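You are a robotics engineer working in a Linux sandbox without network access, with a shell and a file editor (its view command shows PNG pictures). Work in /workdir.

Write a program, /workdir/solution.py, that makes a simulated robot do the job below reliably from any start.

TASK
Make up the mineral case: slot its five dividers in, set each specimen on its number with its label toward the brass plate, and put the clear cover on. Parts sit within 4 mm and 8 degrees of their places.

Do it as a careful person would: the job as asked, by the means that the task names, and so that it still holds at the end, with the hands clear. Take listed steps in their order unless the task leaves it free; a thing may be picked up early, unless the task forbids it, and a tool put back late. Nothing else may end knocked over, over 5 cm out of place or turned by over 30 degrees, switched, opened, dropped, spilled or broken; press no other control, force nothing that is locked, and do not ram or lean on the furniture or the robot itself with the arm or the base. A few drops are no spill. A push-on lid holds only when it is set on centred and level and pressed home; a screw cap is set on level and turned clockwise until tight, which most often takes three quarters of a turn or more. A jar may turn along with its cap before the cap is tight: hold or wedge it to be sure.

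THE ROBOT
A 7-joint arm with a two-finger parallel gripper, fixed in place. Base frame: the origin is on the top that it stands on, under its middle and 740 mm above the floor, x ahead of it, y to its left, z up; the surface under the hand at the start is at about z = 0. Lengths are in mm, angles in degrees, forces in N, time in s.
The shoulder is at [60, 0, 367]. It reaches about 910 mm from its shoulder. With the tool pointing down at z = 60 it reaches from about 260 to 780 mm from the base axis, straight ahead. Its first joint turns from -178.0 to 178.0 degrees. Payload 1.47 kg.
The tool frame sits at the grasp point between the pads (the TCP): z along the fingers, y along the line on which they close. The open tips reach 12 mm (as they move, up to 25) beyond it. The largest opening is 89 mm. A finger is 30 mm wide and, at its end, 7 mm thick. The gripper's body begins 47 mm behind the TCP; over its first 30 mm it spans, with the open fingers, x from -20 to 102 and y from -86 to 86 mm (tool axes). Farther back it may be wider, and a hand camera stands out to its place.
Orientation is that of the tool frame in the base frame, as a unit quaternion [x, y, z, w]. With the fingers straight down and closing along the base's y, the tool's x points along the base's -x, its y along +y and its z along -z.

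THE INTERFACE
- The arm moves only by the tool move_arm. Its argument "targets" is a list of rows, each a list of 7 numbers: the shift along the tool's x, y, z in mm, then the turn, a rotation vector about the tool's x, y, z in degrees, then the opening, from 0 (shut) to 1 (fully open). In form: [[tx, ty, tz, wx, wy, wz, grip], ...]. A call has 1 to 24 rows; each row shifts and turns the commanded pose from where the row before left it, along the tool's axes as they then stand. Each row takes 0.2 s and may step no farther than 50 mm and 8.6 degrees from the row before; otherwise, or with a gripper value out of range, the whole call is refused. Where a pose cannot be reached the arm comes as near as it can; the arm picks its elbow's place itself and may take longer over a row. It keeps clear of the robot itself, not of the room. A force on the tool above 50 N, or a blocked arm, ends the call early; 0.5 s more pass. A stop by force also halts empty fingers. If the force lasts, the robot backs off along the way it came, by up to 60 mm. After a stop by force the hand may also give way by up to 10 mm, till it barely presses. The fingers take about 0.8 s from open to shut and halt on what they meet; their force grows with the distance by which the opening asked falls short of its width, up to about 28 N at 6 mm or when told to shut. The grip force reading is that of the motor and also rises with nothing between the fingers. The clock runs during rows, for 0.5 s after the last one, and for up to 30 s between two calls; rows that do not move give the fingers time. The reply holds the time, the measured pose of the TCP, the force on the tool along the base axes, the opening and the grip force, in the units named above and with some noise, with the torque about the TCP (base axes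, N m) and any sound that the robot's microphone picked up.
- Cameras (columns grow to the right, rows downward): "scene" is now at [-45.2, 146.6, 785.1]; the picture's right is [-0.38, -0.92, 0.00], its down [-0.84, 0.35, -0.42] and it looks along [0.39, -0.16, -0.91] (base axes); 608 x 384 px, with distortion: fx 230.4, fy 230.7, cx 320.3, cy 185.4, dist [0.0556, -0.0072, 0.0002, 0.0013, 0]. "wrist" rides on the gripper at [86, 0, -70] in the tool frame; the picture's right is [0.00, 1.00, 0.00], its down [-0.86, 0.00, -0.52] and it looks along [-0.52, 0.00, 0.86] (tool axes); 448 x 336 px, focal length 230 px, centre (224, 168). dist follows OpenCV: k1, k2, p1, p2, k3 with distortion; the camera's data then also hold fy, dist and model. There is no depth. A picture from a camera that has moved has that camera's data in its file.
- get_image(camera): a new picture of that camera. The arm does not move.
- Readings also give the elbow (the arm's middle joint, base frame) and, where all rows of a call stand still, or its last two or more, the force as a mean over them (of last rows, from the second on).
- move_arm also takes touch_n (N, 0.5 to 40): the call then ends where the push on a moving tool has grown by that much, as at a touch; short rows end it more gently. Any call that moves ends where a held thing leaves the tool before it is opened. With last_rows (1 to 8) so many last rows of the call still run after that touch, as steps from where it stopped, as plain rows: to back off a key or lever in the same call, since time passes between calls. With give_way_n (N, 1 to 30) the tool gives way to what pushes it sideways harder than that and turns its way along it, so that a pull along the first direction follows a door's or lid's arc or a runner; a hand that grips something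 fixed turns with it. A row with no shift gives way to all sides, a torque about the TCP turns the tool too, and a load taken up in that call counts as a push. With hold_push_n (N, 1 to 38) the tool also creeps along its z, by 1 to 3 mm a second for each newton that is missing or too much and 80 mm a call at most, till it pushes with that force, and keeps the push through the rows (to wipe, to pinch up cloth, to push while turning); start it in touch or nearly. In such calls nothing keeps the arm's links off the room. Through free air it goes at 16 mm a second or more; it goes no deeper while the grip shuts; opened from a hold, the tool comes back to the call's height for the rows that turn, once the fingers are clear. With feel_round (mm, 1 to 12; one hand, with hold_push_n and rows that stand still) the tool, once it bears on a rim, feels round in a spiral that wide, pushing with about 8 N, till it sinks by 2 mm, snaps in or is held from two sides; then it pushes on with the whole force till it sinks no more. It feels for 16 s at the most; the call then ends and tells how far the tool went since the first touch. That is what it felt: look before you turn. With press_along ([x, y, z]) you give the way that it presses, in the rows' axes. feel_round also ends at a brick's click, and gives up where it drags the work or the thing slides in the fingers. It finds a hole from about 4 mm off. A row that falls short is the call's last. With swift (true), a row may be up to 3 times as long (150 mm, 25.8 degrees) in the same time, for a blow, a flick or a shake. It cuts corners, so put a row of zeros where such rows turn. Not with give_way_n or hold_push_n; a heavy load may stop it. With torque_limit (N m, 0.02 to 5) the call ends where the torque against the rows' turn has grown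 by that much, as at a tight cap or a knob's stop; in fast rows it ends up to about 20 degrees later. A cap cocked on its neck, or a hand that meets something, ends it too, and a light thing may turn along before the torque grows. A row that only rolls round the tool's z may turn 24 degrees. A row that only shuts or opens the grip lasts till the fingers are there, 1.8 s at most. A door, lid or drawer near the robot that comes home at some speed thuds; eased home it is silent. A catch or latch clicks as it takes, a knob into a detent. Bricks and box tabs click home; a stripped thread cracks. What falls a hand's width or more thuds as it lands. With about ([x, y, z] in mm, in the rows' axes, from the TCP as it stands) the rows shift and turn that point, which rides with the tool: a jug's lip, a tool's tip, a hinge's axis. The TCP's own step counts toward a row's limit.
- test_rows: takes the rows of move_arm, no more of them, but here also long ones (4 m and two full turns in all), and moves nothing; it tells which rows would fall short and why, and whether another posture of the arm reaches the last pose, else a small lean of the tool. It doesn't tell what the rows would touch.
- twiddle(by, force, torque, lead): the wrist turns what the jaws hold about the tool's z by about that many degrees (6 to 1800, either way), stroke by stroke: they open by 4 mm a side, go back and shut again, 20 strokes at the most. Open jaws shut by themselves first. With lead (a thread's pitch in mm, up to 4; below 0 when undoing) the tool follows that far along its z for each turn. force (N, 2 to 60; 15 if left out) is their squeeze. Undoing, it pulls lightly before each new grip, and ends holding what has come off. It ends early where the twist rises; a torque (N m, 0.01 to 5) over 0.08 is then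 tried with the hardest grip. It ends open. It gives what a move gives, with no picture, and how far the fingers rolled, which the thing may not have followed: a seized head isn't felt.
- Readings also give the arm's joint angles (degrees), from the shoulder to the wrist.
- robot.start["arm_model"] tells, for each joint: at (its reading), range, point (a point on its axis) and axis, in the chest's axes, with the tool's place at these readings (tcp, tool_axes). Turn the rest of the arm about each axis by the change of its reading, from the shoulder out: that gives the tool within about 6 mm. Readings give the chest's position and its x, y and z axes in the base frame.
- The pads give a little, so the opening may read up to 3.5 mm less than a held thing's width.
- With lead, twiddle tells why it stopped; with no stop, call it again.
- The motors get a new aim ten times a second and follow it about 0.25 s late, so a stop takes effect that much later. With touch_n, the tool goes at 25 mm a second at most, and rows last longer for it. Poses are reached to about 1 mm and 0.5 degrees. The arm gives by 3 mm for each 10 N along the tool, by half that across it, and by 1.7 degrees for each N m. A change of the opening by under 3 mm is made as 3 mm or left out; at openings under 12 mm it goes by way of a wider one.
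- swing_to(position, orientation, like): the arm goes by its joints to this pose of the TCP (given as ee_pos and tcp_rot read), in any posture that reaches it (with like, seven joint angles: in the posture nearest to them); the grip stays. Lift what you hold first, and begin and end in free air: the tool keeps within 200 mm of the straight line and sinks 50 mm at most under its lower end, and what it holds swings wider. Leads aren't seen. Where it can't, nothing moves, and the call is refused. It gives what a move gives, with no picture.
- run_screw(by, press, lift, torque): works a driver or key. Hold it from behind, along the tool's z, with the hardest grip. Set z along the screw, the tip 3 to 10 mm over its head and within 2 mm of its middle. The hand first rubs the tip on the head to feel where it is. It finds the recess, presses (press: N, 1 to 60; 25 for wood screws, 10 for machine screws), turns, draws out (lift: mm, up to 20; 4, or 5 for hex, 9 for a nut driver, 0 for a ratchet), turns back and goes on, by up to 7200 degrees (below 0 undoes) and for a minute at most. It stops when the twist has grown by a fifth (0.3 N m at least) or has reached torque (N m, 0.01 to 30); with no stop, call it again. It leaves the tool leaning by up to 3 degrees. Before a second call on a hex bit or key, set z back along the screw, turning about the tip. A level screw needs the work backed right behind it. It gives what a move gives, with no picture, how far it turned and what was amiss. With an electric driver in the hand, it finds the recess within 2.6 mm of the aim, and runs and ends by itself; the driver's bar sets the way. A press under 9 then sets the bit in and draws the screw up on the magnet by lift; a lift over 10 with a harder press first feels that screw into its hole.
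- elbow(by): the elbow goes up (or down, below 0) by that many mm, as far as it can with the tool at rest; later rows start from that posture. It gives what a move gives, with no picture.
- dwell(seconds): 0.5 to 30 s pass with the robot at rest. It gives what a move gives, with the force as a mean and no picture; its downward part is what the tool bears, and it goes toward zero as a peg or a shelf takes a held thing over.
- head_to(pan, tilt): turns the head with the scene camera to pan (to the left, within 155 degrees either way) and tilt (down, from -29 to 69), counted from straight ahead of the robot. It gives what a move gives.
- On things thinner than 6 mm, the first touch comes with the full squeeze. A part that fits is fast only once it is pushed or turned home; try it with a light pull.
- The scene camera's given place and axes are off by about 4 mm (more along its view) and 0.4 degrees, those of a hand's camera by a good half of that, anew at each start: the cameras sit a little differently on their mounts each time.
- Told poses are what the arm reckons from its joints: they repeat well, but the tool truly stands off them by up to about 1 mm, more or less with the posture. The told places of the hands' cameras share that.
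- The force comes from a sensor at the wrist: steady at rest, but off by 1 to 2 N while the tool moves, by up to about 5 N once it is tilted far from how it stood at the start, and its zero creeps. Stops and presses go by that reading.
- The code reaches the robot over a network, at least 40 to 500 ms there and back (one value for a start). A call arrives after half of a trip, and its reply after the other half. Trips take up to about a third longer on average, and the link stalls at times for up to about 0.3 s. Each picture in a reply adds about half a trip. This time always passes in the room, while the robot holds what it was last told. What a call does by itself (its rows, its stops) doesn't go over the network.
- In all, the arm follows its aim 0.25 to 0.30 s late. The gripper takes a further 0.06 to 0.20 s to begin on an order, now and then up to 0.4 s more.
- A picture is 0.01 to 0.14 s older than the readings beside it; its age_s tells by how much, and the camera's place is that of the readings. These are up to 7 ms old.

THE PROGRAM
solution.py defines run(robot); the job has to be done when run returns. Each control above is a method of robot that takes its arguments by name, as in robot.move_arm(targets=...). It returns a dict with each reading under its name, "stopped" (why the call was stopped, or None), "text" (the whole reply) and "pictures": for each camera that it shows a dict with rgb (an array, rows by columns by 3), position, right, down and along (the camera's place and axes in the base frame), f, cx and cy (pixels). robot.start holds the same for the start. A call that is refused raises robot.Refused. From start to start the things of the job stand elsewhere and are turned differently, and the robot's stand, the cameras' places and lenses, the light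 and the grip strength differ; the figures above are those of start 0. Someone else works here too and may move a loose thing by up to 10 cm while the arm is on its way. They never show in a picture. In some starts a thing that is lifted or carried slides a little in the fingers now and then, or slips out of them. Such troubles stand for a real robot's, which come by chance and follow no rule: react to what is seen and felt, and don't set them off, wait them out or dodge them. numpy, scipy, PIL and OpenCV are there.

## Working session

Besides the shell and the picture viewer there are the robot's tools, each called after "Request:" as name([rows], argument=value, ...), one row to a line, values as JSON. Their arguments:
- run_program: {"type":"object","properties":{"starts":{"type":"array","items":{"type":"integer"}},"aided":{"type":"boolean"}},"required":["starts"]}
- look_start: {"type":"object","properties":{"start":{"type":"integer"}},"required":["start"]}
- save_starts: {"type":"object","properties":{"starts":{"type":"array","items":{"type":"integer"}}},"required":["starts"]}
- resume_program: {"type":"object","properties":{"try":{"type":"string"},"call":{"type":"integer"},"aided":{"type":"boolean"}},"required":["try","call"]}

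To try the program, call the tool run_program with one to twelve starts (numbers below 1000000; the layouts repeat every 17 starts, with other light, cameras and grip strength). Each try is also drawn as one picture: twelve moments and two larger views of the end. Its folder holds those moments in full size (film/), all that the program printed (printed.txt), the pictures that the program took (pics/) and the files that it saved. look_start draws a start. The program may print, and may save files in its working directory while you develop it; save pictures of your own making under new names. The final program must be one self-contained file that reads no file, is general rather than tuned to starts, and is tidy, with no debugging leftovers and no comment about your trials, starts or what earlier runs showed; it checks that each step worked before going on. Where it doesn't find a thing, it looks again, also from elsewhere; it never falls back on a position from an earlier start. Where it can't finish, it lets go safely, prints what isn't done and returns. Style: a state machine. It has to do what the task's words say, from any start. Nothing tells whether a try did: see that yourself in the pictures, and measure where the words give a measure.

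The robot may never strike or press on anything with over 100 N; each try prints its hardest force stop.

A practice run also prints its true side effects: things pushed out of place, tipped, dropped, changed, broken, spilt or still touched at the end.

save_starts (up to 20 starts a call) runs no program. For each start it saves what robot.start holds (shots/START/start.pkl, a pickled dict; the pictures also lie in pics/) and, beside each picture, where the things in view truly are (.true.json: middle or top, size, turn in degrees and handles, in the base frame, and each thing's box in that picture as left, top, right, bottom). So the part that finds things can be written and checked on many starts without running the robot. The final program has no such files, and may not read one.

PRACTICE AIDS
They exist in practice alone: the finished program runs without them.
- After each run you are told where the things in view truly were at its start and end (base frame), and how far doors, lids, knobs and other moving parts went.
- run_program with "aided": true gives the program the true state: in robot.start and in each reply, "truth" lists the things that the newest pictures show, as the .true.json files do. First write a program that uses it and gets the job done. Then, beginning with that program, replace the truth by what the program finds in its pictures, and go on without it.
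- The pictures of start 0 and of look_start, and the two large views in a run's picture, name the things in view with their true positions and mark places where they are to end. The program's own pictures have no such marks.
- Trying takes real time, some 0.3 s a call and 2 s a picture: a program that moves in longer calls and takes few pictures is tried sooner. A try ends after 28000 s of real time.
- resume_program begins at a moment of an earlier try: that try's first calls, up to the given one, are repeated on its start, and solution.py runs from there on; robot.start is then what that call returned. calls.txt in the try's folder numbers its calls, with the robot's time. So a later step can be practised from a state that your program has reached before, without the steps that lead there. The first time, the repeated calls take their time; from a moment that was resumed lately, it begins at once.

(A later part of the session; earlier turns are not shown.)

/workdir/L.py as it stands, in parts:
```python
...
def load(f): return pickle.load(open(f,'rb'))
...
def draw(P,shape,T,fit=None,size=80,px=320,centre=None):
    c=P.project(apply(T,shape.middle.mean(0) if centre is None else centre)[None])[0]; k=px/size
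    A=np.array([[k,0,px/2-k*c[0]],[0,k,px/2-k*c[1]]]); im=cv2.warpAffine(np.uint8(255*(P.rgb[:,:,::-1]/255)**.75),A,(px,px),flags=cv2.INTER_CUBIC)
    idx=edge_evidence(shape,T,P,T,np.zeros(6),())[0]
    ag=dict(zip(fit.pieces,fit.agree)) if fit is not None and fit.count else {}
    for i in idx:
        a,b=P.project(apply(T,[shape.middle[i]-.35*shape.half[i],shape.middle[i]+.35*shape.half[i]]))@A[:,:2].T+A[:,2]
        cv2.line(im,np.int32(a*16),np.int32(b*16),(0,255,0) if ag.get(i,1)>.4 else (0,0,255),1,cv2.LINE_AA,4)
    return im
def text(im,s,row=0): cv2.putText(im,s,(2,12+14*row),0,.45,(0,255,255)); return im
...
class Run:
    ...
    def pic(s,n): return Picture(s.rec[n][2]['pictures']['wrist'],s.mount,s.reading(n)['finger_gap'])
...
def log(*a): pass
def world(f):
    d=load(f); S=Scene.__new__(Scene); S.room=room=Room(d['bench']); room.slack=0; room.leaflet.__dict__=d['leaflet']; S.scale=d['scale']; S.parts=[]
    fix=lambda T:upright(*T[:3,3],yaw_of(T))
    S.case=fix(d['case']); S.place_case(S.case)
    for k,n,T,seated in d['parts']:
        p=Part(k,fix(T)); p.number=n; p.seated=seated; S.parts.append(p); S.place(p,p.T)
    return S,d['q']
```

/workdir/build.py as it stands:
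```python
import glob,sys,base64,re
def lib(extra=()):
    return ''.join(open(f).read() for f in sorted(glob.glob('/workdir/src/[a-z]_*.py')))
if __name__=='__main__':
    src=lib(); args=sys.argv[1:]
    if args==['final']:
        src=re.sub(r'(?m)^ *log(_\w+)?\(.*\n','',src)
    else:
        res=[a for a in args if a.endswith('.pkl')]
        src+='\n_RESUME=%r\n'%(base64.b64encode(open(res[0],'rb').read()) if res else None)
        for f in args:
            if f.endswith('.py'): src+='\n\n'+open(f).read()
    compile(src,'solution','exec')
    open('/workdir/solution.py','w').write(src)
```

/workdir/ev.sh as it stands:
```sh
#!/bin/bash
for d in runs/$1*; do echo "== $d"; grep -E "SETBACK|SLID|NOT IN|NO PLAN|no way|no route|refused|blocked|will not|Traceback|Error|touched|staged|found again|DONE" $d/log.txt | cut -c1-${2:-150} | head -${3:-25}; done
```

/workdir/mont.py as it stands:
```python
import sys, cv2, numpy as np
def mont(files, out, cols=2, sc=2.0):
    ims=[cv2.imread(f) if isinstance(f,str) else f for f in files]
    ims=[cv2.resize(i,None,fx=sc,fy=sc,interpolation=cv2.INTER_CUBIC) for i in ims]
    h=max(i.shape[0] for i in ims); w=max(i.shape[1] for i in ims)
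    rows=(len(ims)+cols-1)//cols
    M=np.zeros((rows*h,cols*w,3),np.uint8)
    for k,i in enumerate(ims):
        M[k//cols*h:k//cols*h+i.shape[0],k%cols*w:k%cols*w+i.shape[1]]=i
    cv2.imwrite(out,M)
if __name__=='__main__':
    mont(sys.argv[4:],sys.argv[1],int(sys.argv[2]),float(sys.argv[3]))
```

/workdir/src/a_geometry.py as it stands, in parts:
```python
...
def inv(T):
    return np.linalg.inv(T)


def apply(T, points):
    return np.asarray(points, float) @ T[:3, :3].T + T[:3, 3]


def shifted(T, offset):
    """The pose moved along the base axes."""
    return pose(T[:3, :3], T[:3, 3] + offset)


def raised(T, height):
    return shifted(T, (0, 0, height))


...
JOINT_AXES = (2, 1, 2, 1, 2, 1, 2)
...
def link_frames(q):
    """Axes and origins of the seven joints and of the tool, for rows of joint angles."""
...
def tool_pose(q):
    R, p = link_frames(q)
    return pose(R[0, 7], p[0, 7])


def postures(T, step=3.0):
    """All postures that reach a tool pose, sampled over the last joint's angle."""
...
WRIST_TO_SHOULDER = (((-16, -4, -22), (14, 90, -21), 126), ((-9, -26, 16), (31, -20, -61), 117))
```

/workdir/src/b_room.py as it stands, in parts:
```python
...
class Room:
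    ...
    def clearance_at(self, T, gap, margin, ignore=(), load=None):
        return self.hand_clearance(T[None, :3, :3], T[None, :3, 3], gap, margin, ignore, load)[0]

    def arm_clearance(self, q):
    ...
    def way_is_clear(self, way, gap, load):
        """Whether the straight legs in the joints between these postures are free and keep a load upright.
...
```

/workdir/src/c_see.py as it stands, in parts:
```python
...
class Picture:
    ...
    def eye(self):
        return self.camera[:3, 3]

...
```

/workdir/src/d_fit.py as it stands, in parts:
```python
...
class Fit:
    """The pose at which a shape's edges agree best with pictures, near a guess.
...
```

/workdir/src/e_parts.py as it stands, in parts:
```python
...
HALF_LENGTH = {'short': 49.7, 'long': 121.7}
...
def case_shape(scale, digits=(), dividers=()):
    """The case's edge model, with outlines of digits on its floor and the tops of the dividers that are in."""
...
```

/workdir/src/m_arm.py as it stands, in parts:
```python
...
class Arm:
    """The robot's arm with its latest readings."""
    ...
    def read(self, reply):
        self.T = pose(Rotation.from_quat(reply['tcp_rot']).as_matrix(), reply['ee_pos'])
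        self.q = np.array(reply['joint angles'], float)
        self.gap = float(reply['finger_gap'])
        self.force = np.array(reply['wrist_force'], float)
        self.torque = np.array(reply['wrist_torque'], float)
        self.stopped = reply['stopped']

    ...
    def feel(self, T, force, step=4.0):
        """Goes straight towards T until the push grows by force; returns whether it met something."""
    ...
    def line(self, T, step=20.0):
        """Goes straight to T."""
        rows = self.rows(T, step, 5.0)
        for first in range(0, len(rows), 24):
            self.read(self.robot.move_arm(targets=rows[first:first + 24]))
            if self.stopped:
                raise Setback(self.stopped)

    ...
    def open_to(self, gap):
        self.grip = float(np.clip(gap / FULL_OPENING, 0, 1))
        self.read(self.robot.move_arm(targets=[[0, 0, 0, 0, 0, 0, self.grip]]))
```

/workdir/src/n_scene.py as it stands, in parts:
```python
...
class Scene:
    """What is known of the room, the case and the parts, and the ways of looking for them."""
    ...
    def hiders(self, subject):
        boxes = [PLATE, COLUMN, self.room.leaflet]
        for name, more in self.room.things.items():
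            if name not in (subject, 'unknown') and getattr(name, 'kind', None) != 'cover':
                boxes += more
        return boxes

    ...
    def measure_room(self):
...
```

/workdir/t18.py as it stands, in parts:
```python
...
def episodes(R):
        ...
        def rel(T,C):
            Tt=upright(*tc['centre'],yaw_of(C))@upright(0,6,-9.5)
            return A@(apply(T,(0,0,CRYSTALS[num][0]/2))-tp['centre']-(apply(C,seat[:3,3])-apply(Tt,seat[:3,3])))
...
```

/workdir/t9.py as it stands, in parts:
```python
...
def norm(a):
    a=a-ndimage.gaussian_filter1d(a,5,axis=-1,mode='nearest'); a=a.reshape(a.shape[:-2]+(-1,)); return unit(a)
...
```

```bash
cd /workdir && cat > holds.py <<'E'
import re,sys,glob
for d in sys.argv[1:]:
  for f in sorted(glob.glob('runs/'+d+'*/log.txt')):
    print('==',f); cur=None;k=0
    for l in open(f):
        if '] plan' in l: print(); print(l[:52].strip().replace('plan ','').replace('specimen ','').replace('((0, 5.0),',''),end=' '); k=0
        m=re.match(r'\[(\d+)\] +hold (\S+) (\d+) .*slid (\S+) .*gap (\S+) err (\[.*?\]|None)',l)
        if m and k<2: print('|',m[2],m[4],re.sub(' +',' ',m[6]),end=' '); k+=1
        if 'SETBACK' in l: print('SETBACK',end=' ')
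E
python3 holds.py 019_start102 | cut -c1-170; cat > v3.py <<'E'
from L import *
R=Run(sys.argv[1])
ims=[text(np.uint8(255*(R.pic(int(n)).rgb[:,:,::-1]/255)**.8).copy(),n) for n in sys.argv[2:]]
mont(ims,'view/a.png',3,1)
E
python3 v3.py 019_start102 596 598 600 115 117 119
```

```text
== runs/019_start102/log.txt

[57] a short divider ((0, 0), 0, -10, 8) 5.82 T | 0.28 0.28 [-0.1 -0.5 0.3 -0.2 0.3 0. ] | 0.55 0.55 [ 0.1 -0.5 0. 0.2 0.2 0. ] 
[82] a short divider ((0, 0), 0, 30, 3.5) 7.65 | 0.73 0.74 [-0.3 0.5 1. -0.3 0. 0. ] | 0.62 0.63 [0.2 0.3 0.1 0.4 0. 0. ] 
[107] a short divider ((0, 0), 0, 30, 3.5) 7.14 | 0.72 0.72 [-0.4 -0.7 0.7 0.2 0.5 0. ] | 0.64 0.69 [-0. -0.4 3.1 0.1 0.2 1. ] 
[303] a short divider ((0, 0), 0, 20, 3.5) 8.01 | 0.53 0.53 [-0.5 -0.3 0.6 0.2 0. 0. ] | 0.51 0.52 [-0.4 -0.4 0.2 -0. 0.2 0. ] 
[329] a short divider ((0, 0), 180, -20, 3.5) 5 | 0.67 0.74 [ 0.7 1.1 -0.3 0.1 0.4 0. ] | 0.64 0.64 [1.1 0.8 0.2 0. 0.1 0. ] 
[353] a long divider ((48.0, 0), 180, -20, 3.5) | 0.50 0.50 [0.3 0.8 1. 0.1 0.3 0. ] | 0.66 0.69 [1.1 0.9 0.4 0.1 0.2 0. ] 
[382] 1 (talc)  0, -20, 13.8 | 0.67 0.70 [-0.6 0.5 0.9 0.3 0. 0. ] | 0.40 0.43 [-0.1 -0.6 0. -0.3 0.1 0. ] 
[409] 2 (gypsum)  180, 20, 1 | 0.59 0.60 [-0.7 0.6 0.6 0.2 0. 0. ] | 0.59 0.61 [ 0.2 -0.5 1.1 -0.1 0.3 0. ] 
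[434] 3 (calcite)  180, 20, | 0.59 0.59 [ 0.5 0.7 -0.1 -0.6 0. 0. ] | 0.59 0.60 [0.8 0.8 0. 0.3 0.1 0. ] 
[463] 4 (fluorite)  0, -20, | 0.64 0.65 [0.1 0.2 0.4 0.8 0. 0. ] SETBACK 
[486] 4 (fluorite)  0, -30, | 0.61 0.62 [-0.5 -0. 0.3 0.9 0.6 1. ] | 0.57 0.59 [ 0.7 -0.9 0.7 0.8 0.3 0. ] 
[512] 5 (apatite)  270, -10, | 0.82 0.85 [-0.2 1. 0.6 0.2 0.1 0. ] | 0.50 0.56 [ 0.3 -0.6 3.1 -0.2 0.2 3. ] 
[537] 6 (feldspar)  90, 10, | 0.74 0.76 [0.5 0.7 0. 0.4 0.3 0. ] | 0.70 0.70 [ 0.3 -0.6 -0.7 -0.4 0.2 0. ] 
[560] 7 (quartz)  270, -20, | 0.70 0.73 [-0.5 -0.6 0.6 -0.1 0. 0. ] | 0.39 0.41 [-0.9 -0.8 -0.1 0. 0.2 0. ] 
[585] 8 (topaz)  270, -20, 1 | 0.64 0.65 [-0.9 0.6 -0.3 -0.7 0. 0. ] | 0.35 0.52 [-0.7 0.5 0.9 -0.2 0.1 0. ] 
[686] 9 (corundum)  270, -20 | 0.82 0.87 [ 1.4 0.9 -0.3 -0.3 0.6 1. ] SETBACK 
[709] 9 (corundum)  270, -20 | 0.66 0.66 [-0.1 -0.9 0.2 0.8 0.1 0. ] SETBACK 
[731] 9 (corundum)  90, 30, | 0.70 0.70 [ 0.1 -0.2 0.9 -0.9 0.5 1. ] | 0.50 0.60 [ 0.8 -0.8 1. -0.9 0.3 0. ] 
[753] 10 (diamond)  180, 10, | 0.61 0.61 [-0.3 -1. -0.2 -0.3 0.9 1. ] | 0.63 0.63 [0.8 0.2 0.5 0.1 0.3 0. ] 
[779] 2 (gypsum)  0, -20, 13 SETBACK 
[799] 2 (gypsum)  0, -10, 13 | 0.65 0.66 [ 0.2 1.5 0. -0.1 0.1 0. ] | 0.47 0.47 [ 0.4 -1. 0.5 0.1 0.1 0. ] 
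[825] 3 (calcite)  180, 10, | 0.62 0.62 [ 0.2 -0.4 0.8 -0.6 0.5 0. ] | 0.41 0.42 [0.1 0.5 0.5 0.1 0.3 0. ] 
[850] 10 (diamond)  270, -20 | 0.63 0.64 [-0.7 0.6 0.1 -0.3 0. 0. ] | 0.45 0.46 [-1.5 0.2 0.9 -0.1 0.2 0. ] 
[878] the cover ((0, 0), 90, -20, 46.5) 5.08 Tr | 0.65 0.67 [ 0.2 -0.3 0.7 0.2 0.1 0. ] | 0.69 0.70 None SETBACK SETBACK SETBACK 
```

View /workdir/view/a.png

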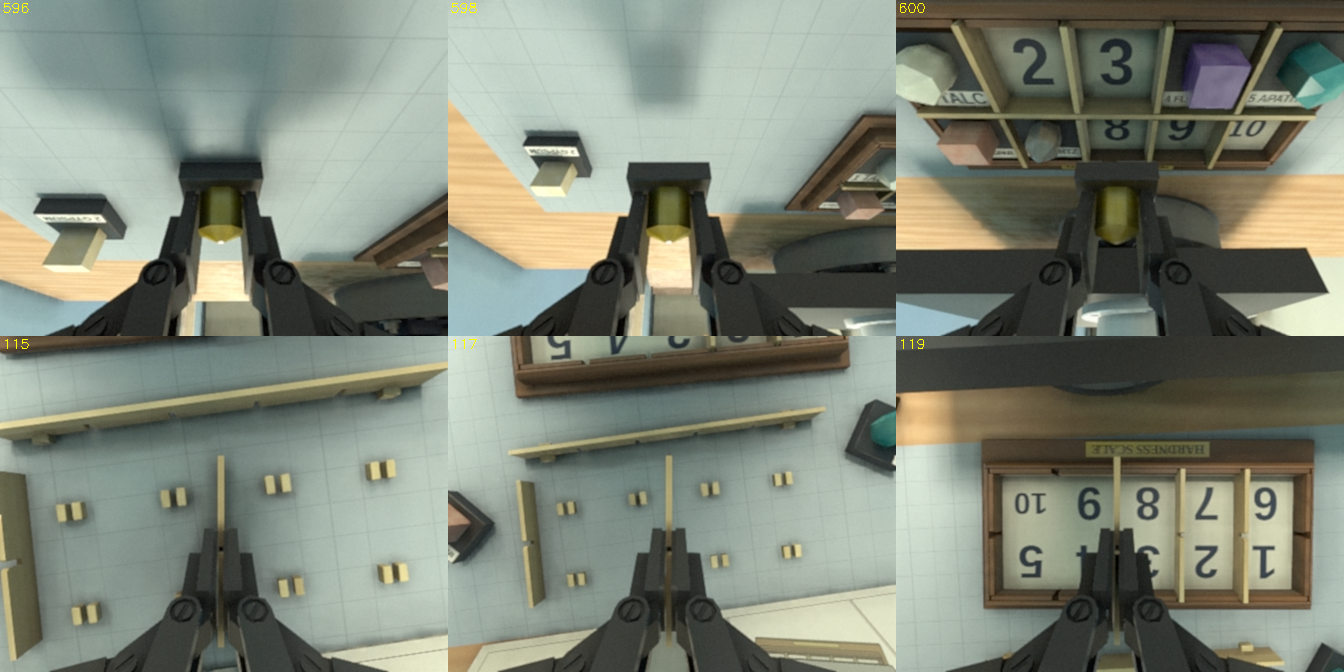

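```bash
cd /workdir && grep -h REFUSED runs/019*/trace.txt | cut -c1-260; python3 - <<'E'
import glob,json,collections
c=collections.Counter()
for f in glob.glob('/workdir/shots/*/pics/*.true.json'):
    for t in json.load(open(f))['things']: c[(t['name'].split()[-1],t.get('tilt'))]+=1
print(c)
E
cat > t19.py <<'E'
from L import *
for a,b in (([29.4,21.2,21.8,147.7,-5.5,-5.8,-19.1],[50.9,0.3,-10.8,161.,-72.1,15.2,117.]),([-123.3,18.8,38.6,156.7,-7.3,-7.3,-32.],[-58.5,-4.2,-2.3,165.7,-116.5,2.9,123.2])):
    q=np.linspace(a,b,6); R,p=link_frames(q)
    for k in range(6): print(np.round(q[k]),np.round(p[k,7]),np.round(R[k,7,:,2],2),'cam',np.round(p[k,7]+R[k,7]@(97,0,-84)),'wrist',np.round(p[k,5]))
E
python3 t19.py
```

```text
   REFUSED swing_to it found no way there; nothing moved
   REFUSED swing_to it found no way there; nothing moved
   REFUSED swing_to it found no way there; nothing moved
   REFUSED swing_to it found no way there; nothing moved
Counter({('specimen', 0): 700, ('divider', 0): 370, ('case', 0): 74, ('cover', 0): 28, ('leaflet', 0): 6})
[ 29.  21.  22. 148.  -6.  -6. -19.] [314. 372. 100.] [ 0.1   0.33 -0.94] cam [332. 431. 213.] wrist [246. 233. 308.]
[ 34.  17.  15. 150. -19.  -2.   8.] [303. 345. 100.] [ 0.11  0.25 -0.96] cam [343. 404. 207.] wrist [248. 217. 318.]
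[ 38.  13.   9. 153. -32.   3.  35.] [297. 313. 101.] [ 0.14  0.16 -0.98] cam [355. 364. 203.] wrist [248. 201. 329.]
[ 42.   9.   2. 156. -45.   7.  63.] [295. 279. 104.] [ 0.19  0.08 -0.98] cam [363. 316. 206.] wrist [247. 185. 340.]
[ 47.   4.  -4. 158. -59.  11.  90.] [296. 245. 110.] [ 0.26  0.01 -0.97] cam [367. 261. 215.] wrist [245. 169. 351.]
[ 51.   0. -11. 161. -72.  15. 117.] [302. 214. 117.] [ 0.34 -0.04 -0.94] cam [363. 206. 229.] wrist [241. 153. 360.]
[-123.   19.   39.  157.   -7.   -7.  -32.] [ 154. -387.  100.] [ 0.23 -0.26 -0.94] cam [ 196. -433.  212.] wrist [  88. -251.  310.]
[-110.   14.   30.  158.  -29.   -5.   -1.] [ 200. -350.  102.] [ 0.2  -0.21 -0.96] cam [ 241. -405.  211.] wrist [ 106. -241.  317.]
[-97.  10.  22. 160. -51.  -3.  30.] [ 229. -306.  104.] [ 0.16 -0.19 -0.97] cam [ 270. -367.  209.] wrist [ 122. -229.  327.]
[-84.   5.  14. 162. -73.  -1.  61.] [ 242. -263.  107.] [ 0.12 -0.2  -0.97] cam [ 281. -326.  211.] wrist [ 138. -216.  338.]
[-71.   0.   6. 164. -95.   1.  92.] [ 243. -228.  111.] [ 0.1  -0.25 -0.96] cam [ 277. -290.  218.] wrist [ 152. -202.  351.]
[ -58.   -4.   -2.  166. -116.    3.  123.] [ 240. -204.  117.] [ 0.13 -0.32 -0.94] cam [ 263. -262.  229.] wrist [ 164. -186.  363.]
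```

```bash
cd /workdir && cat probe.py | head -40; head -c 1500 runs/018_start102/log.txt
```

```text
def run(robot):
    import pickle
    arm=Arm(robot); S=Scene(arm); S.measure_room(); room=S.room; arm.open_to(20)
    rng=np.random.default_rng(0); out=[]
    while len(out)<420:
        a=rng.uniform(-70,80); r=rng.uniform(110,260)
        T=pose(tool_down(rng.uniform(0,360),rng.uniform(-45,45)),(60+r*np.cos(np.radians(a)),r*np.sin(np.radians(a)),rng.uniform(100,150)))
        if room.clearance_at(T,20,4)<0: continue
        q=postures(T)
        if not len(q): continue
        q=q[room.arm_clearance(q)>0]
        if not len(q): continue
        q=q[np.argmin(strain(q)*rng.uniform(.3,1,len(q)))]
        if not room.way_is_clear([arm.q,q],20,None): continue
        q0=arm.q
        try:
            arm.read(robot.swing_to(position=T[:3,3].tolist(),like=q.tolist(),orientation=Rotation.from_matrix(T[:3,:3]).as_quat().tolist())); res=arm.stopped or 'ok'
        except robot.Refused as e: res=str(e)
        out.append((q0,q,arm.q,res))
    pickle.dump(out,open('probe.pkl','wb'))
def log(*a): passhead: cannot open 'runs/018_start102/log.txt' for reading: No such file or directory
```

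```bash
cd /workdir && cat > probe2.py <<'E'
def run(robot):
    import pickle
    arm=Arm(robot); S=Scene(arm); S.measure_room(); room=S.room; arm.open_to(20)
    globals()['WRIST_TO_SHOULDER']=()
    rng=np.random.default_rng(1); out=[]
    def go(q):
        T=tool_pose(q)
        try:
            arm.read(robot.swing_to(position=T[:3,3].tolist(),like=q.tolist(),orientation=Rotation.from_matrix(T[:3,:3]).as_quat().tolist())); return arm.stopped or 'ok'
        except robot.Refused as e: return str(e)
    while len(out)<130:
        q=np.array([0,rng.uniform(-15,30),rng.uniform(-60,60),170,rng.uniform(-160,160),rng.uniform(-25,50),rng.uniform(-170,170)])
        q[0]=-q[2]+rng.uniform(-20,20)
        e=np.eye(7)[3]; lo=q-26*e
        if tool_pose(q)[2,2]>-0.6: continue
        if min(room.clearance_at(tool_pose(x),20,4) for x in (q,lo))<0 or room.arm_clearance(np.array([q,lo])).min()<0: continue
        if not room.way_is_clear([arm.q,lo],20,None): continue
        r=go(lo); res=[(lo,r,arm.q)]
        if r=='ok':
            for d in (0,3,6,9,12,16,20):
                r=go(q-d*e); res.append((q-d*e,r,arm.q))
                if r=='ok': go(lo); break
        out.append(res)
    pickle.dump(out,open('probe.pkl','wb'))
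def log(*a): pass
E
python3 build.py probe2.py
```

```text
(no output)
```

Request:
run_program(starts=[102], aided=true)

```text
start 102: the program ran to its end; ended at 1081 s after 400 calls; force stops 0; side effects: none; picture: runs/020_start102/film.png
truly, at the start (base frame, mm): mineral case middle [224.0, 26.0, 9.0], turned -93.0 degrees; short divider middle [413.0, 94.0, 9.0], turned 0.0 degrees; short divider middle [408.0, 66.0, 9.0], turned -2.0 degrees; short divider middle [414.0, -2.0, 9.0], turned -8.0 degrees; short divider middle [406.0, -115.0, 9.0], turned -3.0 degrees; long divider middle [335.0, 4.0, 9.0], turned -90.0 degrees; gypsum specimen middle [320.0, 374.0, 18.0], turned 73.0 degrees; calcite specimen middle [153.0, -393.0, 17.0], turned -49.0 degrees; fluorite specimen middle [81.0, 297.0, 17.0], turned -156.0 degrees; apatite specimen middle [360.0, 178.0, 18.0], turned 149.0 degrees; feldspar specimen middle [385.0, -179.0, 18.0], turned 42.0 degrees; quartz specimen middle [168.0, 440.0, 19.0], turned -51.0 degrees; topaz specimen middle [296.0, 300.0, 19.0], turned -89.0 degrees; corundum specimen middle [403.0, 405.0, 18.0], turned 73.0 degrees; diamond specimen middle [493.0, 291.0, 17.0], turned -119.0 degrees; mineral leaflet middle [578.0, 35.0, 129.0], turned -89.0 degrees
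truly, at the end (base frame, mm): mineral case middle [224.0, 26.0, 9.0], turned -93.0 degrees; short divider middle [413.0, 94.0, 9.0], turned 0.0 degrees; short divider middle [408.0, 66.0, 9.0], turned -2.0 degrees; short divider middle [414.0, -2.0, 9.0], turned -8.0 degrees; short divider middle [406.0, -115.0, 9.0], turned -3.0 degrees; long divider middle [335.0, 4.0, 9.0], turned -90.0 degrees; gypsum specimen middle [320.0, 374.0, 18.0], turned 73.0 degrees; calcite specimen middle [153.0, -393.0, 17.0], turned -49.0 degrees; fluorite specimen middle [81.0, 297.0, 17.0], turned -156.0 degrees; apatite specimen middle [360.0, 178.0, 18.0], turned 149.0 degrees; feldspar specimen middle [385.0, -179.0, 18.0], turned 42.0 degrees; quartz specimen middle [168.0, 440.0, 19.0], turned -51.0 degrees; topaz specimen middle [296.0, 300.0, 19.0], turned -89.0 degrees; corundum specimen middle [403.0, 405.0, 18.0], turned 73.0 degrees; diamond specimen middle [493.0, 291.0, 17.0], turned -119.0 degrees; mineral leaflet middle [593.0, 37.0, 129.0], turned -88.0 degrees
```

```bash
cd /workdir && cat > t20.py <<'E'
from L import *
D=load('runs/020_start102/probe.pkl')
import collections
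print(collections.Counter(r[1][:40] for res in D for r in res))
rows=[]
for res in D:
    q,r,got=res[-1]
    rows.append((q[4],q[2],q[1],q[5],q[6],q[3] if r=='ok' else 0,np.abs(got-q).max() if r=='ok' else 0))
rows=np.array(sorted(rows))
import matplotlib; matplotlib.use('Agg')
E
python3 t20.py 2>&1 | tail -2; cat >> t20.py <<'E'
E
sed -i '/matplotlib/d' t20.py; cat >> t20.py <<'E'
for r in rows:
    if r[5]<170 or r[6]>5: print(np.round(r).astype(int).tolist(),end='; ')
print(); print([ (int(r[0]),int(r[1])) for r in rows if r[5]==170])
E
python3 t20.py
```

```text
    ^^^^^^^^^^^^^^^^^
ModuleNotFoundError: No module named 'matplotlib'
Counter({'ok': 260, 'it found no way there; nothing moved': 2})
[-129, -43, -9, 11, -151, 170, 6]; [-126, -56, -12, -6, -154, 170, 6]; [-110, 50, -8, 32, -64, 170, 6]; [-100, -22, -4, -8, 55, 170, 6]; [-99, -18, -1, 47, 103, 170, 14]; [-96, 55, -2, 5, -131, 170, 19]; [-96, -2, 0, -5, 131, 170, 34]; [-90, 7, -1, 44, -155, 170, 10]; [-88, 28, -4, 38, 68, 170, 5]; [-84, -54, -2, 7, 122, 170, 14]; [-82, -54, 5, -9, -58, 170, 8]; [-80, -3, -2, 45, -61, 170, 9]; [-76, 56, -2, 29, 158, 170, 11]; [-75, -4, 1, 2, 117, 170, 7]; [-75, 18, -6, -11, -45, 170, 9]; [-71, 33, -5, 43, 5, 170, 6]; [-70, 48, -4, 49, -67, 170, 7]; [-64, 39, -7, 23, -49, 170, 8]; [-63, 35, 0, 9, -124, 170, 10]; [-57, -1, 1, -12, -2, 170, 27]; [-57, 17, -14, -8, -102, 170, 8]; [-50, 42, 1, -7, 133, 170, 8]; [-39, -49, 6, -15, 141, 170, 7]; [-28, 41, -15, -9, 152, 170, 10]; [-21, -54, -8, -9, -7, 170, 28]; [-16, 12, -12, 0, 160, 170, 5]; [-15, -32, 7, -12, -52, 170, 9]; [-14, -27, -7, -10, -1, 170, 6]; [-2, -31, -6, 14, -7, 170, 5]; [5, 36, -4, 19, 139, 170, 10]; [6, -47, -13, -6, -73, 170, 6]; [10, 12, -5, 8, 27, 170, 5]; [11, -9, -9, 8, 33, 170, 5]; [18, 6, -3, 12, -26, 170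, 14]; [26, 39, -2, 0, 12, 170, 11]; [33, -53, 9, -6, -97, 170, 10]; [45, -53, 1, -22, -147, 170, 16]; [47, -59, -3, 29, 114, 170, 14]; [48, -50, 1, 3, 21, 170, 34]; [54, -38, 0, -12, 162, 170, 54]; [58, -27, 2, -3, -45, 170, 14]; [59, 38, -8, 34, -105, 170, 5]; [69, -21, 2, -1, 66, 170, 12]; [77, -48, -2, 24, 36, 170, 13]; [80, -29, -6, -4, -5, 170, 6]; [83, 59, -6, 2, 48, 164, 8]; [94, -22, 0, -1, 81, 170, 38]; [98, 17, -5, 47, -119, 170, 7]; [98, 9, -3, -5, -74, 170, 5]; [102, 11, -9, -10, 141, 170, 5]; [142, -56, -1, 31, -42, 170, 12]; [145, -33, 0, -19, -150, 170, 19]; 
[(-145, 10), (-139, -36), (-130, -16), (-128, -42), (-128, 0), (-125, -56), (-125, 37), (-116, -12), (-113, 1), (-109, 49), (-107, 10), (-103, 23), (-102, 32), (-100, -22), (-99, -18), (-98, -39), (-96, 55), (-95, -1), (-92, -53), (-90, 7), (-88, 27), (-83, -26), (-83, -54), (-83, 32), (-81, -54), (-79, -2), (-75, 55), (-75, -4), (-75, 56), (-75, 17), (-71, 33), (-70, 48), (-65, -43), (-64, -9), (-63, 38), (-62, 34), (-60, -40), (-59, -52), (-57, 1), (-57, 0), (-56, 16), (-52, 28), (-51, -13), (-50, 28), (-49, 41), (-49, -3), (-47, -47), (-45, -47), (-45, -2), (-43, 9), (-39, -1), (-38, -48), (-36, -2), (-30, -15), (-30, 38), (-28, 41), (-27, 50), (-25, -7), (-23, 44), (-20, -54), (-19, -6), (-15, 11), (-15, -32), (-14, -27), (-13, 3), (-11, -10), (-1, -30), (0, 56), (4, 36), (6, -47), (7, -48), (8, 37), (8, 16), (9, 11), (10, 9), (11, -9), (12, 55), (13, -17), (15, -54), (17, -4), (18, -49), (18, 6), (18, -32), (19, -33), (25, 39), (26, 14), (27, 2), (32, -57), (33, -52), (38, -14), (40, -54), (44, -52), (46, -59), (47, -50), (49, 35), (50, 20), (53, -37), (55, -37), (58, -27), (58, 38), (58, -4), (62, -34), (62, -40), (65, 32), (69, -20), (72, 1), (74, -51), (77, -48), (80, -15), (80, -43), (80, -28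), (82, -17), (88, 7), (93, -21), (95, 18), (96, -35), (97, 16), (97, 9), (99, -18), (102, 11), (113, -50), (113, 2), (117, -56), (135, -54), (142, -55), (145, -33), (145, 31), (146, -24), (157, -34)]
```

```bash
cd /workdir && grep -n -E "^ *(42[0-3]) " runs/019_start102/calls.txt | cut -c1-150; awk '$1>=420 && $1<=423' runs/019_start102/trace.txt | cut -c1-100; cat > probe3.py <<'E'
def run(robot):
    arm=Arm(robot); q0=arm.q.copy(); f=open('log.txt','w')
    def go(q):
        T=tool_pose(q)
        try:
            r=robot.swing_to(position=T[:3,3].tolist(),like=q.tolist(),orientation=Rotation.from_matrix(T[:3,:3]).as_quat().tolist()); arm.read(r); return (arm.stopped or 'ok')+' %.1f'%r['t']
        except robot.Refused as e: return str(e)[:20]
    g=np.array([50.9,0.3,-10.8,161.,-72.1,15.2,117.])
    Q=postures(tool_pose(g),6.0); Q=Q[(np.abs(Q[:,2])<70)&(np.abs(Q[:,4])<150)&(np.abs(Q[:,1])<25)]
    for q in [g]+list(Q)+[q0+s*(g-q0) for s in (.5,.7,.8,.9,.95)]:
        r=go(q); print(np.round(q).astype(int),r,np.round(arm.q).astype(int) if 'ok' in r else '',end=' ',file=f)
        print(go(q0) if 'ok' in r else '',file=f,flush=True)
def log(*a): pass
E
python3 build.py probe3.py
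```

```text
420:420 609.2 s get_image
421:421 611.5 s move_arm
422:422 611.9 s get_image
423:423 614.1 s swing_to
420 get_image taken
421 move_arm 611.5 [313.7, 371.7, 100.1] q [29, 21, 22, 148, -6, -6, -19] F [-0.7, 0.9, -1.2] [-0.07
422 get_image taken
423 swing_to 614.1 [252.5, 389.2, 100.6] q [25, 21, 31, 150, -12, -5, -25] F [-0.7, 0.4, -0.3] [-0.0
```

Request:
resume_program(try="019_start102", call=421, aided=true)

```text
start 102: the program ran to its end; ended at 633 s after 18 calls; force stops 0; side effects: mineral gypsum is still touched; picture: runs/021_start102/film.png
truly, at the start (base frame, mm): mineral case middle [224.0, 26.0, 9.0], turned -93.0 degrees; short divider middle [413.0, 94.0, 9.0], turned 0.0 degrees; short divider middle [408.0, 66.0, 9.0], turned -2.0 degrees; short divider middle [414.0, -2.0, 9.0], turned -8.0 degrees; short divider middle [406.0, -115.0, 9.0], turned -3.0 degrees; long divider middle [335.0, 4.0, 9.0], turned -90.0 degrees; gypsum specimen middle [320.0, 374.0, 18.0], turned 73.0 degrees; calcite specimen middle [153.0, -393.0, 17.0], turned -49.0 degrees; fluorite specimen middle [81.0, 297.0, 17.0], turned -156.0 degrees; apatite specimen middle [360.0, 178.0, 18.0], turned 149.0 degrees; feldspar specimen middle [385.0, -179.0, 18.0], turned 42.0 degrees; quartz specimen middle [168.0, 440.0, 19.0], turned -51.0 degrees; topaz specimen middle [296.0, 300.0, 19.0], turned -89.0 degrees; corundum specimen middle [403.0, 405.0, 18.0], turned 73.0 degrees; diamond specimen middle [493.0, 291.0, 17.0], turned -119.0 degrees; mineral leaflet middle [578.0, 35.0, 129.0], turned -89.0 degrees
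truly, at the end (base frame, mm): mineral case middle [233.0, 25.0, 9.0], turned -91.0 degrees; long divider middle [239.0, 25.0, 15.0], turned -91.0 degrees; talc specimen middle [265.0, 121.0, 24.0], turned -92.0 degrees; gypsum specimen middle [320.0, 374.0, 67.0], turned 73.0 degrees; calcite specimen middle [153.0, -393.0, 17.0], turned -49.0 degrees; fluorite specimen middle [81.0, 297.0, 17.0], turned -156.0 degrees; apatite specimen middle [360.0, 178.0, 18.0], turned 149.0 degrees; quartz specimen middle [168.0, 440.0, 19.0], turned -51.0 degrees; topaz specimen middle [296.0, 300.0, 19.0], turned -89.0 degrees; corundum specimen middle [403.0, 405.0, 18.0], turned 73.0 degrees; diamond specimen middle [493.0, 291.0, 17.0], turned -119.0 degrees; case cover middle [371.0, -326.0, 33.0], turned -2.0 degrees; mineral leaflet middle [578.0, 35.0, 129.0], turned -89.0 degrees
```

```bash
cd /workdir; cat runs/021_start102/log.txt
```

```text
[ 51   0 -11 161 -72  15 117] it found no way ther  
[ 51   0 -11 161 -72  15 117] it found no way ther  
[ 90  19 -27 141 145 -18 -75] it found no way ther  
[ 87  18 -23 142 140 -19 -69] it found no way ther  
[ 83  18 -17 143 134 -20 -63] it found no way ther  
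[ 77  17 -11 144 128 -21 -57] it found no way ther  
[ 69  16  -2 146 123 -22 -51] it found no way ther  
[ 58  16  10 147 116 -25 -45] it found no way ther  
[ 43  17  26 148 110 -29 -39] it found no way ther  
[ 21  22  48 150 101 -36 -33] it found no way ther  
[ 40  11   6 154 -39   5  49] ok 617.3 [ 40  11   5 154 -38   5  48] ok 619.7
[ 44   7  -1 157 -52   9  76] ok 622.7 [ 44   6  -1 157 -52   9  76] ok 625.7
[ 47   4  -4 158 -59  11  90] ok 629.0 [ 46   4  -4 158 -58  11  89] ok 632.5
[ 49   2  -8 160 -65  13 103] it found no way ther  
[ 50   1  -9 160 -69  14 110] it found no way ther  
```

```bash
cd /workdir && cat > t21.py <<'E'
from L import *
D=load('runs/018_start102/probe.pkl')
def smin(q):
    R,p=link_frames(q); axes=np.stack([R[:,k,:,JOINT_AXES[k]] for k in range(7)],1)
    J=np.concatenate([np.cross(axes,p[:,7:]-p[:,:7])/300,axes],2); return np.linalg.svd(J[0],compute_uv=False)[-1]
def self_(q):
    R,p=link_frames(q); return min(np.linalg.norm(p[:,4]+R[:,4]@w-p[:,1]-R[:,1]@h,axis=1)[0]-l for w,h,l in WRIST_TO_SHOULDER)
for q0,q,got,r in D:
    if r!='ok' and min(self_(x) for x in np.linspace(q0,q,12))>-8: print(np.round(q0).astype(int),np.round(q).astype(int),r[:12],'%.2f %.0f'%(smin(q),self_(q)))
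ok=[(smin(q),abs(q[1]),np.abs(got-q).max(),self_(q)) for q0,q,got,r in D if r=='ok']; ok=np.array(ok)
print(len(ok),len(D),(ok[:,3]<0).sum())
D=load('runs/020_start102/probe.pkl'); ok2=np.array([(smin(q),abs(q[1]),np.abs(got-q).max(),self_(q)) for res in D for q,r,got in res if r=='ok']); ok=np.vstack([ok,ok2])
for lo,hi in ((0,.02),(.02,.04),(.04,.07),(.07,.1),(.1,.15),(.15,.2),(.2,1)):
    m=(ok[:,0]>=lo)&(ok[:,0]<hi); print(lo,hi,m.sum(),np.round(np.percentile(ok[m,2],[50,90,100]),1) if m.any() else '')
for q in ([50.9,0.3,-10.8,161.,-72.1,15.2,117.],[49,2,-8,160,-65,13,103],[47,4,-4,158,-59,11,90],[-58.5,-4.2,-2.3,165.7,-116.5,2.9,123.2],[90,19,-27,141,145,-18,-75]): print(smin(np.array(q,float)))
E
python3 t21.py
```

```text
[ -74   19   20  161 -142  -25   12] [ -85  -23   82  162 -148  -27   69] it found no  0.16 3
[  11  -20  -63  163  -16   65 -162] [  2 -13 -28 175  52  16  57] it found no  0.10 -7
[ -52  -20    1  173 -150   -5  146] [ -55  -22   65  164 -137  -27  162] it found no  0.16 -5
[ 20   0 -10 154 163 -28 111] [   7  -17   43  169  148   -8 -105] it found no  0.08 -7
[ -80   -6   41  168  135   -3 -112] [  43  -12  -40  171  152  -19 -123] it found no  0.12 14
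[ 45 -17  19 175 -11  20  87] [-56  -4  29 175  66  -2 -45] it found no  0.04 8
[  79   11  -81  157 -156  -26  148] [ -46  -19   22  177   48   47 -159] it found no  0.28 -5
[-93   9  70 160 131 -18  91] [ -33  -25   24  175    6   26 -111] the arm was  0.29 21
[-91   8  68 161 120 -15  78] [ -31  -14    5  165   14   43 -159] the arm was  0.46 80
[ 51 -20 -47 174  47  26  47] [  39  -13  -87  157  162  -28 -102] it found no  0.10 116
[ -19  -15   19  176   63   53 -158] [-84 -11  48 171  84  29  39] it found no  0.20 -6
[ 27  16   9 146   6  61   6] [ 72 -19 -31 174 147   0   9] it found no  0.13 -6
381 420 5
0 0.02 16 [ 8.2 31.8 34.4]
0.02 0.04 22 [ 3.7 37.6 54.8]
0.04 0.07 48 [ 3.7 13.6 39.1]
0.07 0.1 63 [ 3.8 10.8 29.1]
0.1 0.15 88 [ 2.6  8.  19.4]
0.15 0.2 78 [ 2.4  7.5 19. ]
0.2 1 326 [ 2.1  5.8 23.1]
0.14995165231401186
0.13795282533547704
0.1272550858792856
0.07075500030005318
0.14616692003185194
```

```bash
cd /workdir && cat > probe3.py <<'E'
def run(robot):
    arm=Arm(robot); arm.grip=0; q0=arm.q.copy(); f=open('log.txt','w')
    def go(q):
        T=tool_pose(q)
        try:
            r=robot.swing_to(position=T[:3,3].tolist(),like=q.tolist(),orientation=Rotation.from_matrix(T[:3,:3]).as_quat().tolist()); arm.read(r); return (arm.stopped or 'ok')+' %.1f'%r['t']
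        except robot.Refused as e: return str(e)[:20]
    g=np.array([50.9,0.3,-10.8,161.,-72.1,15.2,117.]); m=q0+.8*(g-q0); e=np.eye(7)
    go(m)
    print(robot.test_rows(targets=arm.rows(tool_pose(g),20,5))['text'],file=f)
    for q in [g]+[g+d*e[k] for k,d in ((0,10),(0,-10),(1,-4),(1,2),(3,-4),(4,12),(4,-12),(5,8),(5,-8),(6,-30),(6,-60),(6,40))]:
        r=go(q); print(np.round(q).astype(int),np.round(tool_pose(q)[:3,3]),r,np.round(arm.q).astype(int) if 'ok' in r else '',end=' ',file=f)
        print(go(m) if 'ok' in r else '',file=f,flush=True)
    arm.line(tool_pose(g)); print(arm.T[:3,3],arm.q,file=f); print(go(m),file=f,flush=True)
def log(*a): pass
E
python3 build.py probe3.py
```

```text
(no output)
```

Request:
resume_program(try="019_start102", call=421, aided=true)

```text
start 102: the program ran to its end; ended at 662 s after 30 calls; force stops 0; side effects: mineral gypsum is still touched; picture: runs/022_start102/film.png
truly, at the start (base frame, mm): mineral case middle [224.0, 26.0, 9.0], turned -93.0 degrees; short divider middle [413.0, 94.0, 9.0], turned 0.0 degrees; short divider middle [408.0, 66.0, 9.0], turned -2.0 degrees; short divider middle [414.0, -2.0, 9.0], turned -8.0 degrees; short divider middle [406.0, -115.0, 9.0], turned -3.0 degrees; long divider middle [335.0, 4.0, 9.0], turned -90.0 degrees; gypsum specimen middle [320.0, 374.0, 18.0], turned 73.0 degrees; calcite specimen middle [153.0, -393.0, 17.0], turned -49.0 degrees; fluorite specimen middle [81.0, 297.0, 17.0], turned -156.0 degrees; apatite specimen middle [360.0, 178.0, 18.0], turned 149.0 degrees; feldspar specimen middle [385.0, -179.0, 18.0], turned 42.0 degrees; quartz specimen middle [168.0, 440.0, 19.0], turned -51.0 degrees; topaz specimen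 middle [296.0, 300.0, 19.0], turned -89.0 degrees; corundum specimen middle [403.0, 405.0, 18.0], turned 73.0 degrees; diamond specimen middle [493.0, 291.0, 17.0], turned -119.0 degrees; mineral leaflet middle [578.0, 35.0, 129.0], turned -89.0 degrees
truly, at the end (base frame, mm): mineral case middle [233.0, 25.0, 9.0], turned -91.0 degrees; short divider middle [240.0, 49.0, 15.0], turned -1.0 degrees; short divider middle [241.0, 97.0, 15.0], turned 179.0 degrees; short divider middle [238.0, -47.0, 15.0], turned -1.0 degrees; short divider middle [239.0, 1.0, 15.0], turned -1.0 degrees; long divider middle [239.0, 25.0, 15.0], turned -91.0 degrees; talc specimen middle [265.0, 121.0, 24.0], turned -92.0 degrees; gypsum specimen middle [300.0, 239.0, 86.0], turned 9.0 degrees; calcite specimen middle [153.0, -393.0, 17.0], turned -49.0 degrees; fluorite specimen middle [81.0, 297.0, 17.0], turned -156.0 degrees; apatite specimen middle [360.0, 178.0, 18.0], turned 149.0 degrees; feldspar specimen middle [385.0, -179.0, 18.0], turned 42.0 degrees; quartz specimen middle [168.0, 440.0, 19.0], turned -51.0 degrees; topaz specimen middle [296.0, 300.0, 19.0], turned -89.0 degrees; corundum specimen middle [403.0, 405.0, 18.0], turned 73.0 degrees; mineral leaflet middle [578.0, 35.0, 129.0], turned -89.0 degrees
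```

```bash
cd /workdir && cat runs/022_start102/log.txt
```

```text
every row is in reach
[ 51   0 -11 161 -72  15 117] [302. 214. 117.] ok 616.9 [ 47   0  -6 161 -71  16 116] ok 618.5
[ 61   0 -11 161 -72  15 117] [261. 253. 117.] ok 620.1 [ 51   0  -1 161 -72  15 117] ok 621.7
[ 41   0 -11 161 -72  15 117] [335. 169. 117.] ok 623.5 [ 41   0 -11 161 -72  15 118] ok 625.1
[ 51  -4 -11 161 -72  15 117] [312. 227. 139.] ok 626.7 [ 45  -4  -5 161 -72  15 117] ok 628.3
[ 51   2 -11 161 -72  15 117] [296. 207. 106.] ok 629.9 [ 46   2  -6 161 -72  15 117] ok 631.5
[ 51   0 -11 157 -72  15 117] [330. 238. 137.] ok 633.0 [ 45   0  -5 157 -71  15 116] ok 634.6
[ 51   0 -11 161 -60  15 117] [303. 214. 117.] ok 636.2 [ 44   0  -4 161 -59  15 116] ok 637.8
[ 51   0 -11 161 -84  15 117] [300. 213. 116.] ok 639.4 [ 45   0  -4 161 -84  16 118] ok 641.0
[ 51   0 -11 161 -72  23 117] [315. 181. 114.] ok 642.6 [ 44   0  -4 161 -72  23 117] ok 644.3
[ 51   0 -11 161 -72   7 117] [287. 246. 124.] ok 645.9 [ 44   0  -4 161 -71   7 116] ok 647.5
[ 51   0 -11 161 -72  15  87] [302. 214. 117.] ok 648.8 [ 43   0  -3 161 -73  15  88] ok 650.1
[ 51   0 -11 161 -72  15  57] [302. 214. 117.] ok 651.8 [ 42   0  -2 161 -72  15  57] ok 653.5
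[ 51   0 -11 161 -72  15 157] [302. 214. 117.] ok 655.9 [ 43   0  -3 161 -73  15 157] ok 658.3
[302.2 213.1 116.3] [ 40.9   0.4  -1.2 161.  -72.2  15.  116.7]
ok 661.5
```

```bash
cd /workdir && cat > probe3.py <<'E'
def run(robot):
    arm=Arm(robot); arm.grip=0; f=open('log.txt','w'); np.set_printoptions(precision=1,suppress=True,linewidth=200)
    for dxy in ((0,0),(-40,-160)):
      arm.line(shifted(arm.T,(*dxy,0))); arm.line(raised(arm.T,160-arm.T[2,3])); T0=arm.T.copy()
      def seq(tag,d,n,touch,step=1.0):
        out=[]; p0=arm.T[:3,3].copy()
        for k in range(n):
            T=shifted(arm.T,d); arm.feel(T,4,step) if touch else arm.line(T,step); out.append(arm.T[:3,3]-p0-(k+1)*np.array(d))
        print(tag,d,touch,'\n',np.array(out).T,file=f,flush=True)
      seq('down',(0,0,-3),12,True); seq('up',(0,0,9),4,False,3)
      seq('down',(0,0,-3),12,False); seq('up',(0,0,9),4,False,3)
      seq('down',(.5,0,-3),6,True); seq('down',(0,.5,-3),6,True); seq('still',(0,0,0),4,False); seq('x',(-.3,0,0),10,False)
def log(*a): pass
E
python3 build.py probe3.py
```

```text
(no output)
```

Request:
resume_program(try="019_start102", call=421, aided=true)

```text
start 102: the program ran to its end; ended at 788 s after 120 calls; force stops 0; side effects: mineral gypsum is still touched; picture: runs/023_start102/film.png
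truly, at the start (base frame, mm): mineral case middle [224.0, 26.0, 9.0], turned -93.0 degrees; short divider middle [413.0, 94.0, 9.0], turned 0.0 degrees; short divider middle [408.0, 66.0, 9.0], turned -2.0 degrees; short divider middle [414.0, -2.0, 9.0], turned -8.0 degrees; short divider middle [406.0, -115.0, 9.0], turned -3.0 degrees; long divider middle [335.0, 4.0, 9.0], turned -90.0 degrees; gypsum specimen middle [320.0, 374.0, 18.0], turned 73.0 degrees; calcite specimen middle [153.0, -393.0, 17.0], turned -49.0 degrees; fluorite specimen middle [81.0, 297.0, 17.0], turned -156.0 degrees; apatite specimen middle [360.0, 178.0, 18.0], turned 149.0 degrees; feldspar specimen middle [385.0, -179.0, 18.0], turned 42.0 degrees; quartz specimen middle [168.0, 440.0, 19.0], turned -51.0 degrees; topaz specimen middle [296.0, 300.0, 19.0], turned -89.0 degrees; corundum specimen middle [403.0, 405.0, 18.0], turned 73.0 degrees; diamond specimen middle [493.0, 291.0, 17.0], turned -119.0 degrees; mineral leaflet middle [578.0, 35.0, 129.0], turned -89.0 degrees
truly, at the end (base frame, mm): mineral case middle [233.0, 25.0, 9.0], turned -91.0 degrees; short divider middle [240.0, 49.0, 15.0], turned -1.0 degrees; short divider middle [241.0, 97.0, 15.0], turned 179.0 degrees; long divider middle [239.0, 25.0, 15.0], turned -91.0 degrees; talc specimen middle [265.0, 121.0, 24.0], turned -92.0 degrees; gypsum specimen middle [281.0, 223.0, 103.0], turned 73.0 degrees; fluorite specimen middle [81.0, 297.0, 17.0], turned -156.0 degrees; apatite specimen middle [360.0, 178.0, 18.0], turned 149.0 degrees; feldspar specimen middle [385.0, -179.0, 18.0], turned 42.0 degrees; quartz specimen middle [168.0, 440.0, 19.0], turned -51.0 degrees; topaz specimen middle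 [296.0, 300.0, 19.0], turned -89.0 degrees; corundum specimen middle [403.0, 405.0, 18.0], turned 73.0 degrees; diamond specimen middle [493.0, 291.0, 17.0], turned -119.0 degrees; mineral leaflet middle [578.0, 35.0, 129.0], turned -89.0 degrees
```

```bash
cd /workdir && cat runs/023_start102/log.txt
```

```text
down (0, 0, -3) True 
 [[ 0.1  0.4  0.4  0.   1.   0.7  0.3  0.4  0.4  0.3  0.3  0.3]
 [ 0.   0.3  0.4  0.   0.8  0.7  0.7  0.7  0.3  0.6  0.4  0.6]
 [ 0.  -0.1  0.5  0.1  1.   0.8  0.4  1.1  1.3  1.3  1.4  1.1]]
up (0, 0, 9) False 
 [[ 0.  -0.3  0.5  0. ]
 [ 0.1  0.3  0.1  0.3]
 [-0.2 -0.1 -0.3  0.4]]
down (0, 0, -3) False 
 [[-0.2  0.3  0.1  0.1  0.5  0.4  0.2  0.4  0.1  0.   0.2  0.7]
 [ 0.3  0.8  0.3  0.  -0.2  0.5  0.8  0.5  0.6  0.6  0.4  0.2]
 [ 0.  -0.3 -0.2  0.3  0.   0.3 -0.2  0.5  0.4  0.8  0.2  1. ]]
up (0, 0, 9) False 
 [[-0.2 -0.6 -0.6 -1. ]
 [-0.1  0.2  0.1  0.2]
 [-0.8 -0.2 -0.6 -0.3]]
down (0.5, 0, -3) True 
 [[ 0.3  0.6  0.2  0.   0.5 -0.4]
 [-0.5  0.2 -0.1 -0.2  0.1  0.4]
 [-0.2  0.6  0.5  0.1  0.5  0.4]]
down (0, 0.5, -3) True 
 [[ 0.5  1.1  1.3  1.6  1.6  1.8]
 [-0.2  0.3 -0.4  0.2  0.4 -0.3]
 [ 0.4 -0.1  0.7  1.   1.2  1.9]]
still (0, 0, 0) False 
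 [[ 0.2  0.3  0.3  0.3]
 [ 0.9  1.   1.   1. ]
 [-0.1 -0.1 -0.1 -0.1]]
x (-0.3, 0, 0) False 
 [[-0.9 -0.5 -0.2 -0.8 -0.6 -0.3 -0.  -0.5 -0.9 -0.5]
 [-0.6 -0.6 -0.6 -0.2 -0.1 -0.1 -0.1  0.1 -0.8 -0.8]
 [-0.2 -0.2 -0.2 -0.4 -0.3 -0.4 -0.4 -0.6 -0.5 -0.5]]
down (0, 0, -3) True 
 [[ 0.1 -0.2 -0.1  0.   0.1  0.5  0.2 -0.3  0.1  0.6  0.1  0. ]
 [ 0.3 -0.1 -0.1  0.2  0.1 -0.2 -0.4 -0.5 -0.9  0.5  0.  -0.3]
 [ 0.3  0.9  1.2  0.4  0.7  1.3  0.5  0.7  0.3  1.1  0.8  1.4]]
up (0, 0, 9) False 
 [[-0.3 -0.3 -0.7  0.3]
 [-0.1 -0.2 -0.3  0. ]
 [-0.7 -0.5 -0.6 -0.6]]
down (0, 0, -3) False 
 [[-0.6 -0.5 -0.7 -0.1 -0.3 -0.2 -0.5 -0.4 -0.3 -0.4 -0.1 -0.3]
 [-0.1 -0.5 -0.6 -0.3 -0.1 -0.3  0.2 -0.2  0.3  0.2  0.6  0.2]
 [ 0.  -0.6 -0.1  0.1  0.6  0.6  0.5  1.1  1.3  1.4  1.4  1.2]]
up (0, 0, 9) False 
 [[-0.4 -0.2 -0.5 -0.5]
 [-0.2 -0.5 -0.4  0.1]
 [-0.5 -0.4 -0.7 -0.3]]
down (0.5, 0, -3) True 
 [[ 0.1  0.4  0.   0.2 -0.4 -0.7]
 [-0.1  0.1 -0.2  0.5  0.2  0.5]
 [ 0.1  0.6  0.8  0.6  1.2  1.1]]
down (0, 0.5, -3) True 
 [[ 0.   1.3  1.5  1.6  1.5  1.1]
 [-0.7  0.1  0.5 -0.5  0.   0.6]
 [-1.1  0.   1.   0.4  0.7  0.7]]
still (0, 0, 0) False 
 [[ 0.7  0.7  0.7  0.7]
 [-0.6 -0.6 -0.6 -0.6]
 [ 0.1  0.1  0.1  0.1]]
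x (-0.3, 0, 0) False 
 [[-0.6 -0.2  0.1  0.4 -0.7 -0.4 -0.  -0.7 -0.4 -0.1]
 [ 0.6  0.5  0.5  0.5  0.1  0.1  0.1  0.3  0.2  0.1]
 [ 0.2  0.2  0.2  0.2 -0.1 -0.1 -0.1  0.   0.   0. ]]
```

```bash
cd /workdir
cat > v4.py <<'E'
from t18 import *
R=Run('019_start102'); ims=[]
for ep in episodes(R):
    if ep['n'] not in (850,878): continue
    S,_=world(R.d+'/state%04d.pkl'%ep['n']); S.digits=R.st['digits']
    cs=case_shape(S.scale,S.digits,[p for p in S.parts if p.seated and p.kind in HALF_LENGTH])
    for n in ep['case'][:1]+ep['entry'][:1]:
        P=R.pic(n); f=Fit(cs,S.case,[P],(.6,.6,.15,0,0,.2),hiders=S.hiders('case')); print(f.quality,f.move)
        im=draw(P,cs,f.T,f,size=448,px=672,centre=apply(inv(f.T),apply(P.camera,(0,24,100))))[:400]
        ims.append(im)
mont(ims,'view/a.png',2,1)
E
sed -i 's/    idx=edge_evidence(shape,T,P,T,np.zeros(6),())\[0\]/    idx=fit.pieces if fit is not None and fit.count else edge_evidence(shape,T,P,T,np.zeros(6),())[0]/' L.py; python3 v4.py
```

```text
0.6071828980305997 [ 0.21  0.56 -0.3   0.    0.   -0.12]
0.45461650229127354 [ 0.2  -0.83 -0.78  0.    0.   -0.25]
0.3295473255866009 [ 0.27  0.14 -0.27 -0.   -0.    0.13]
```

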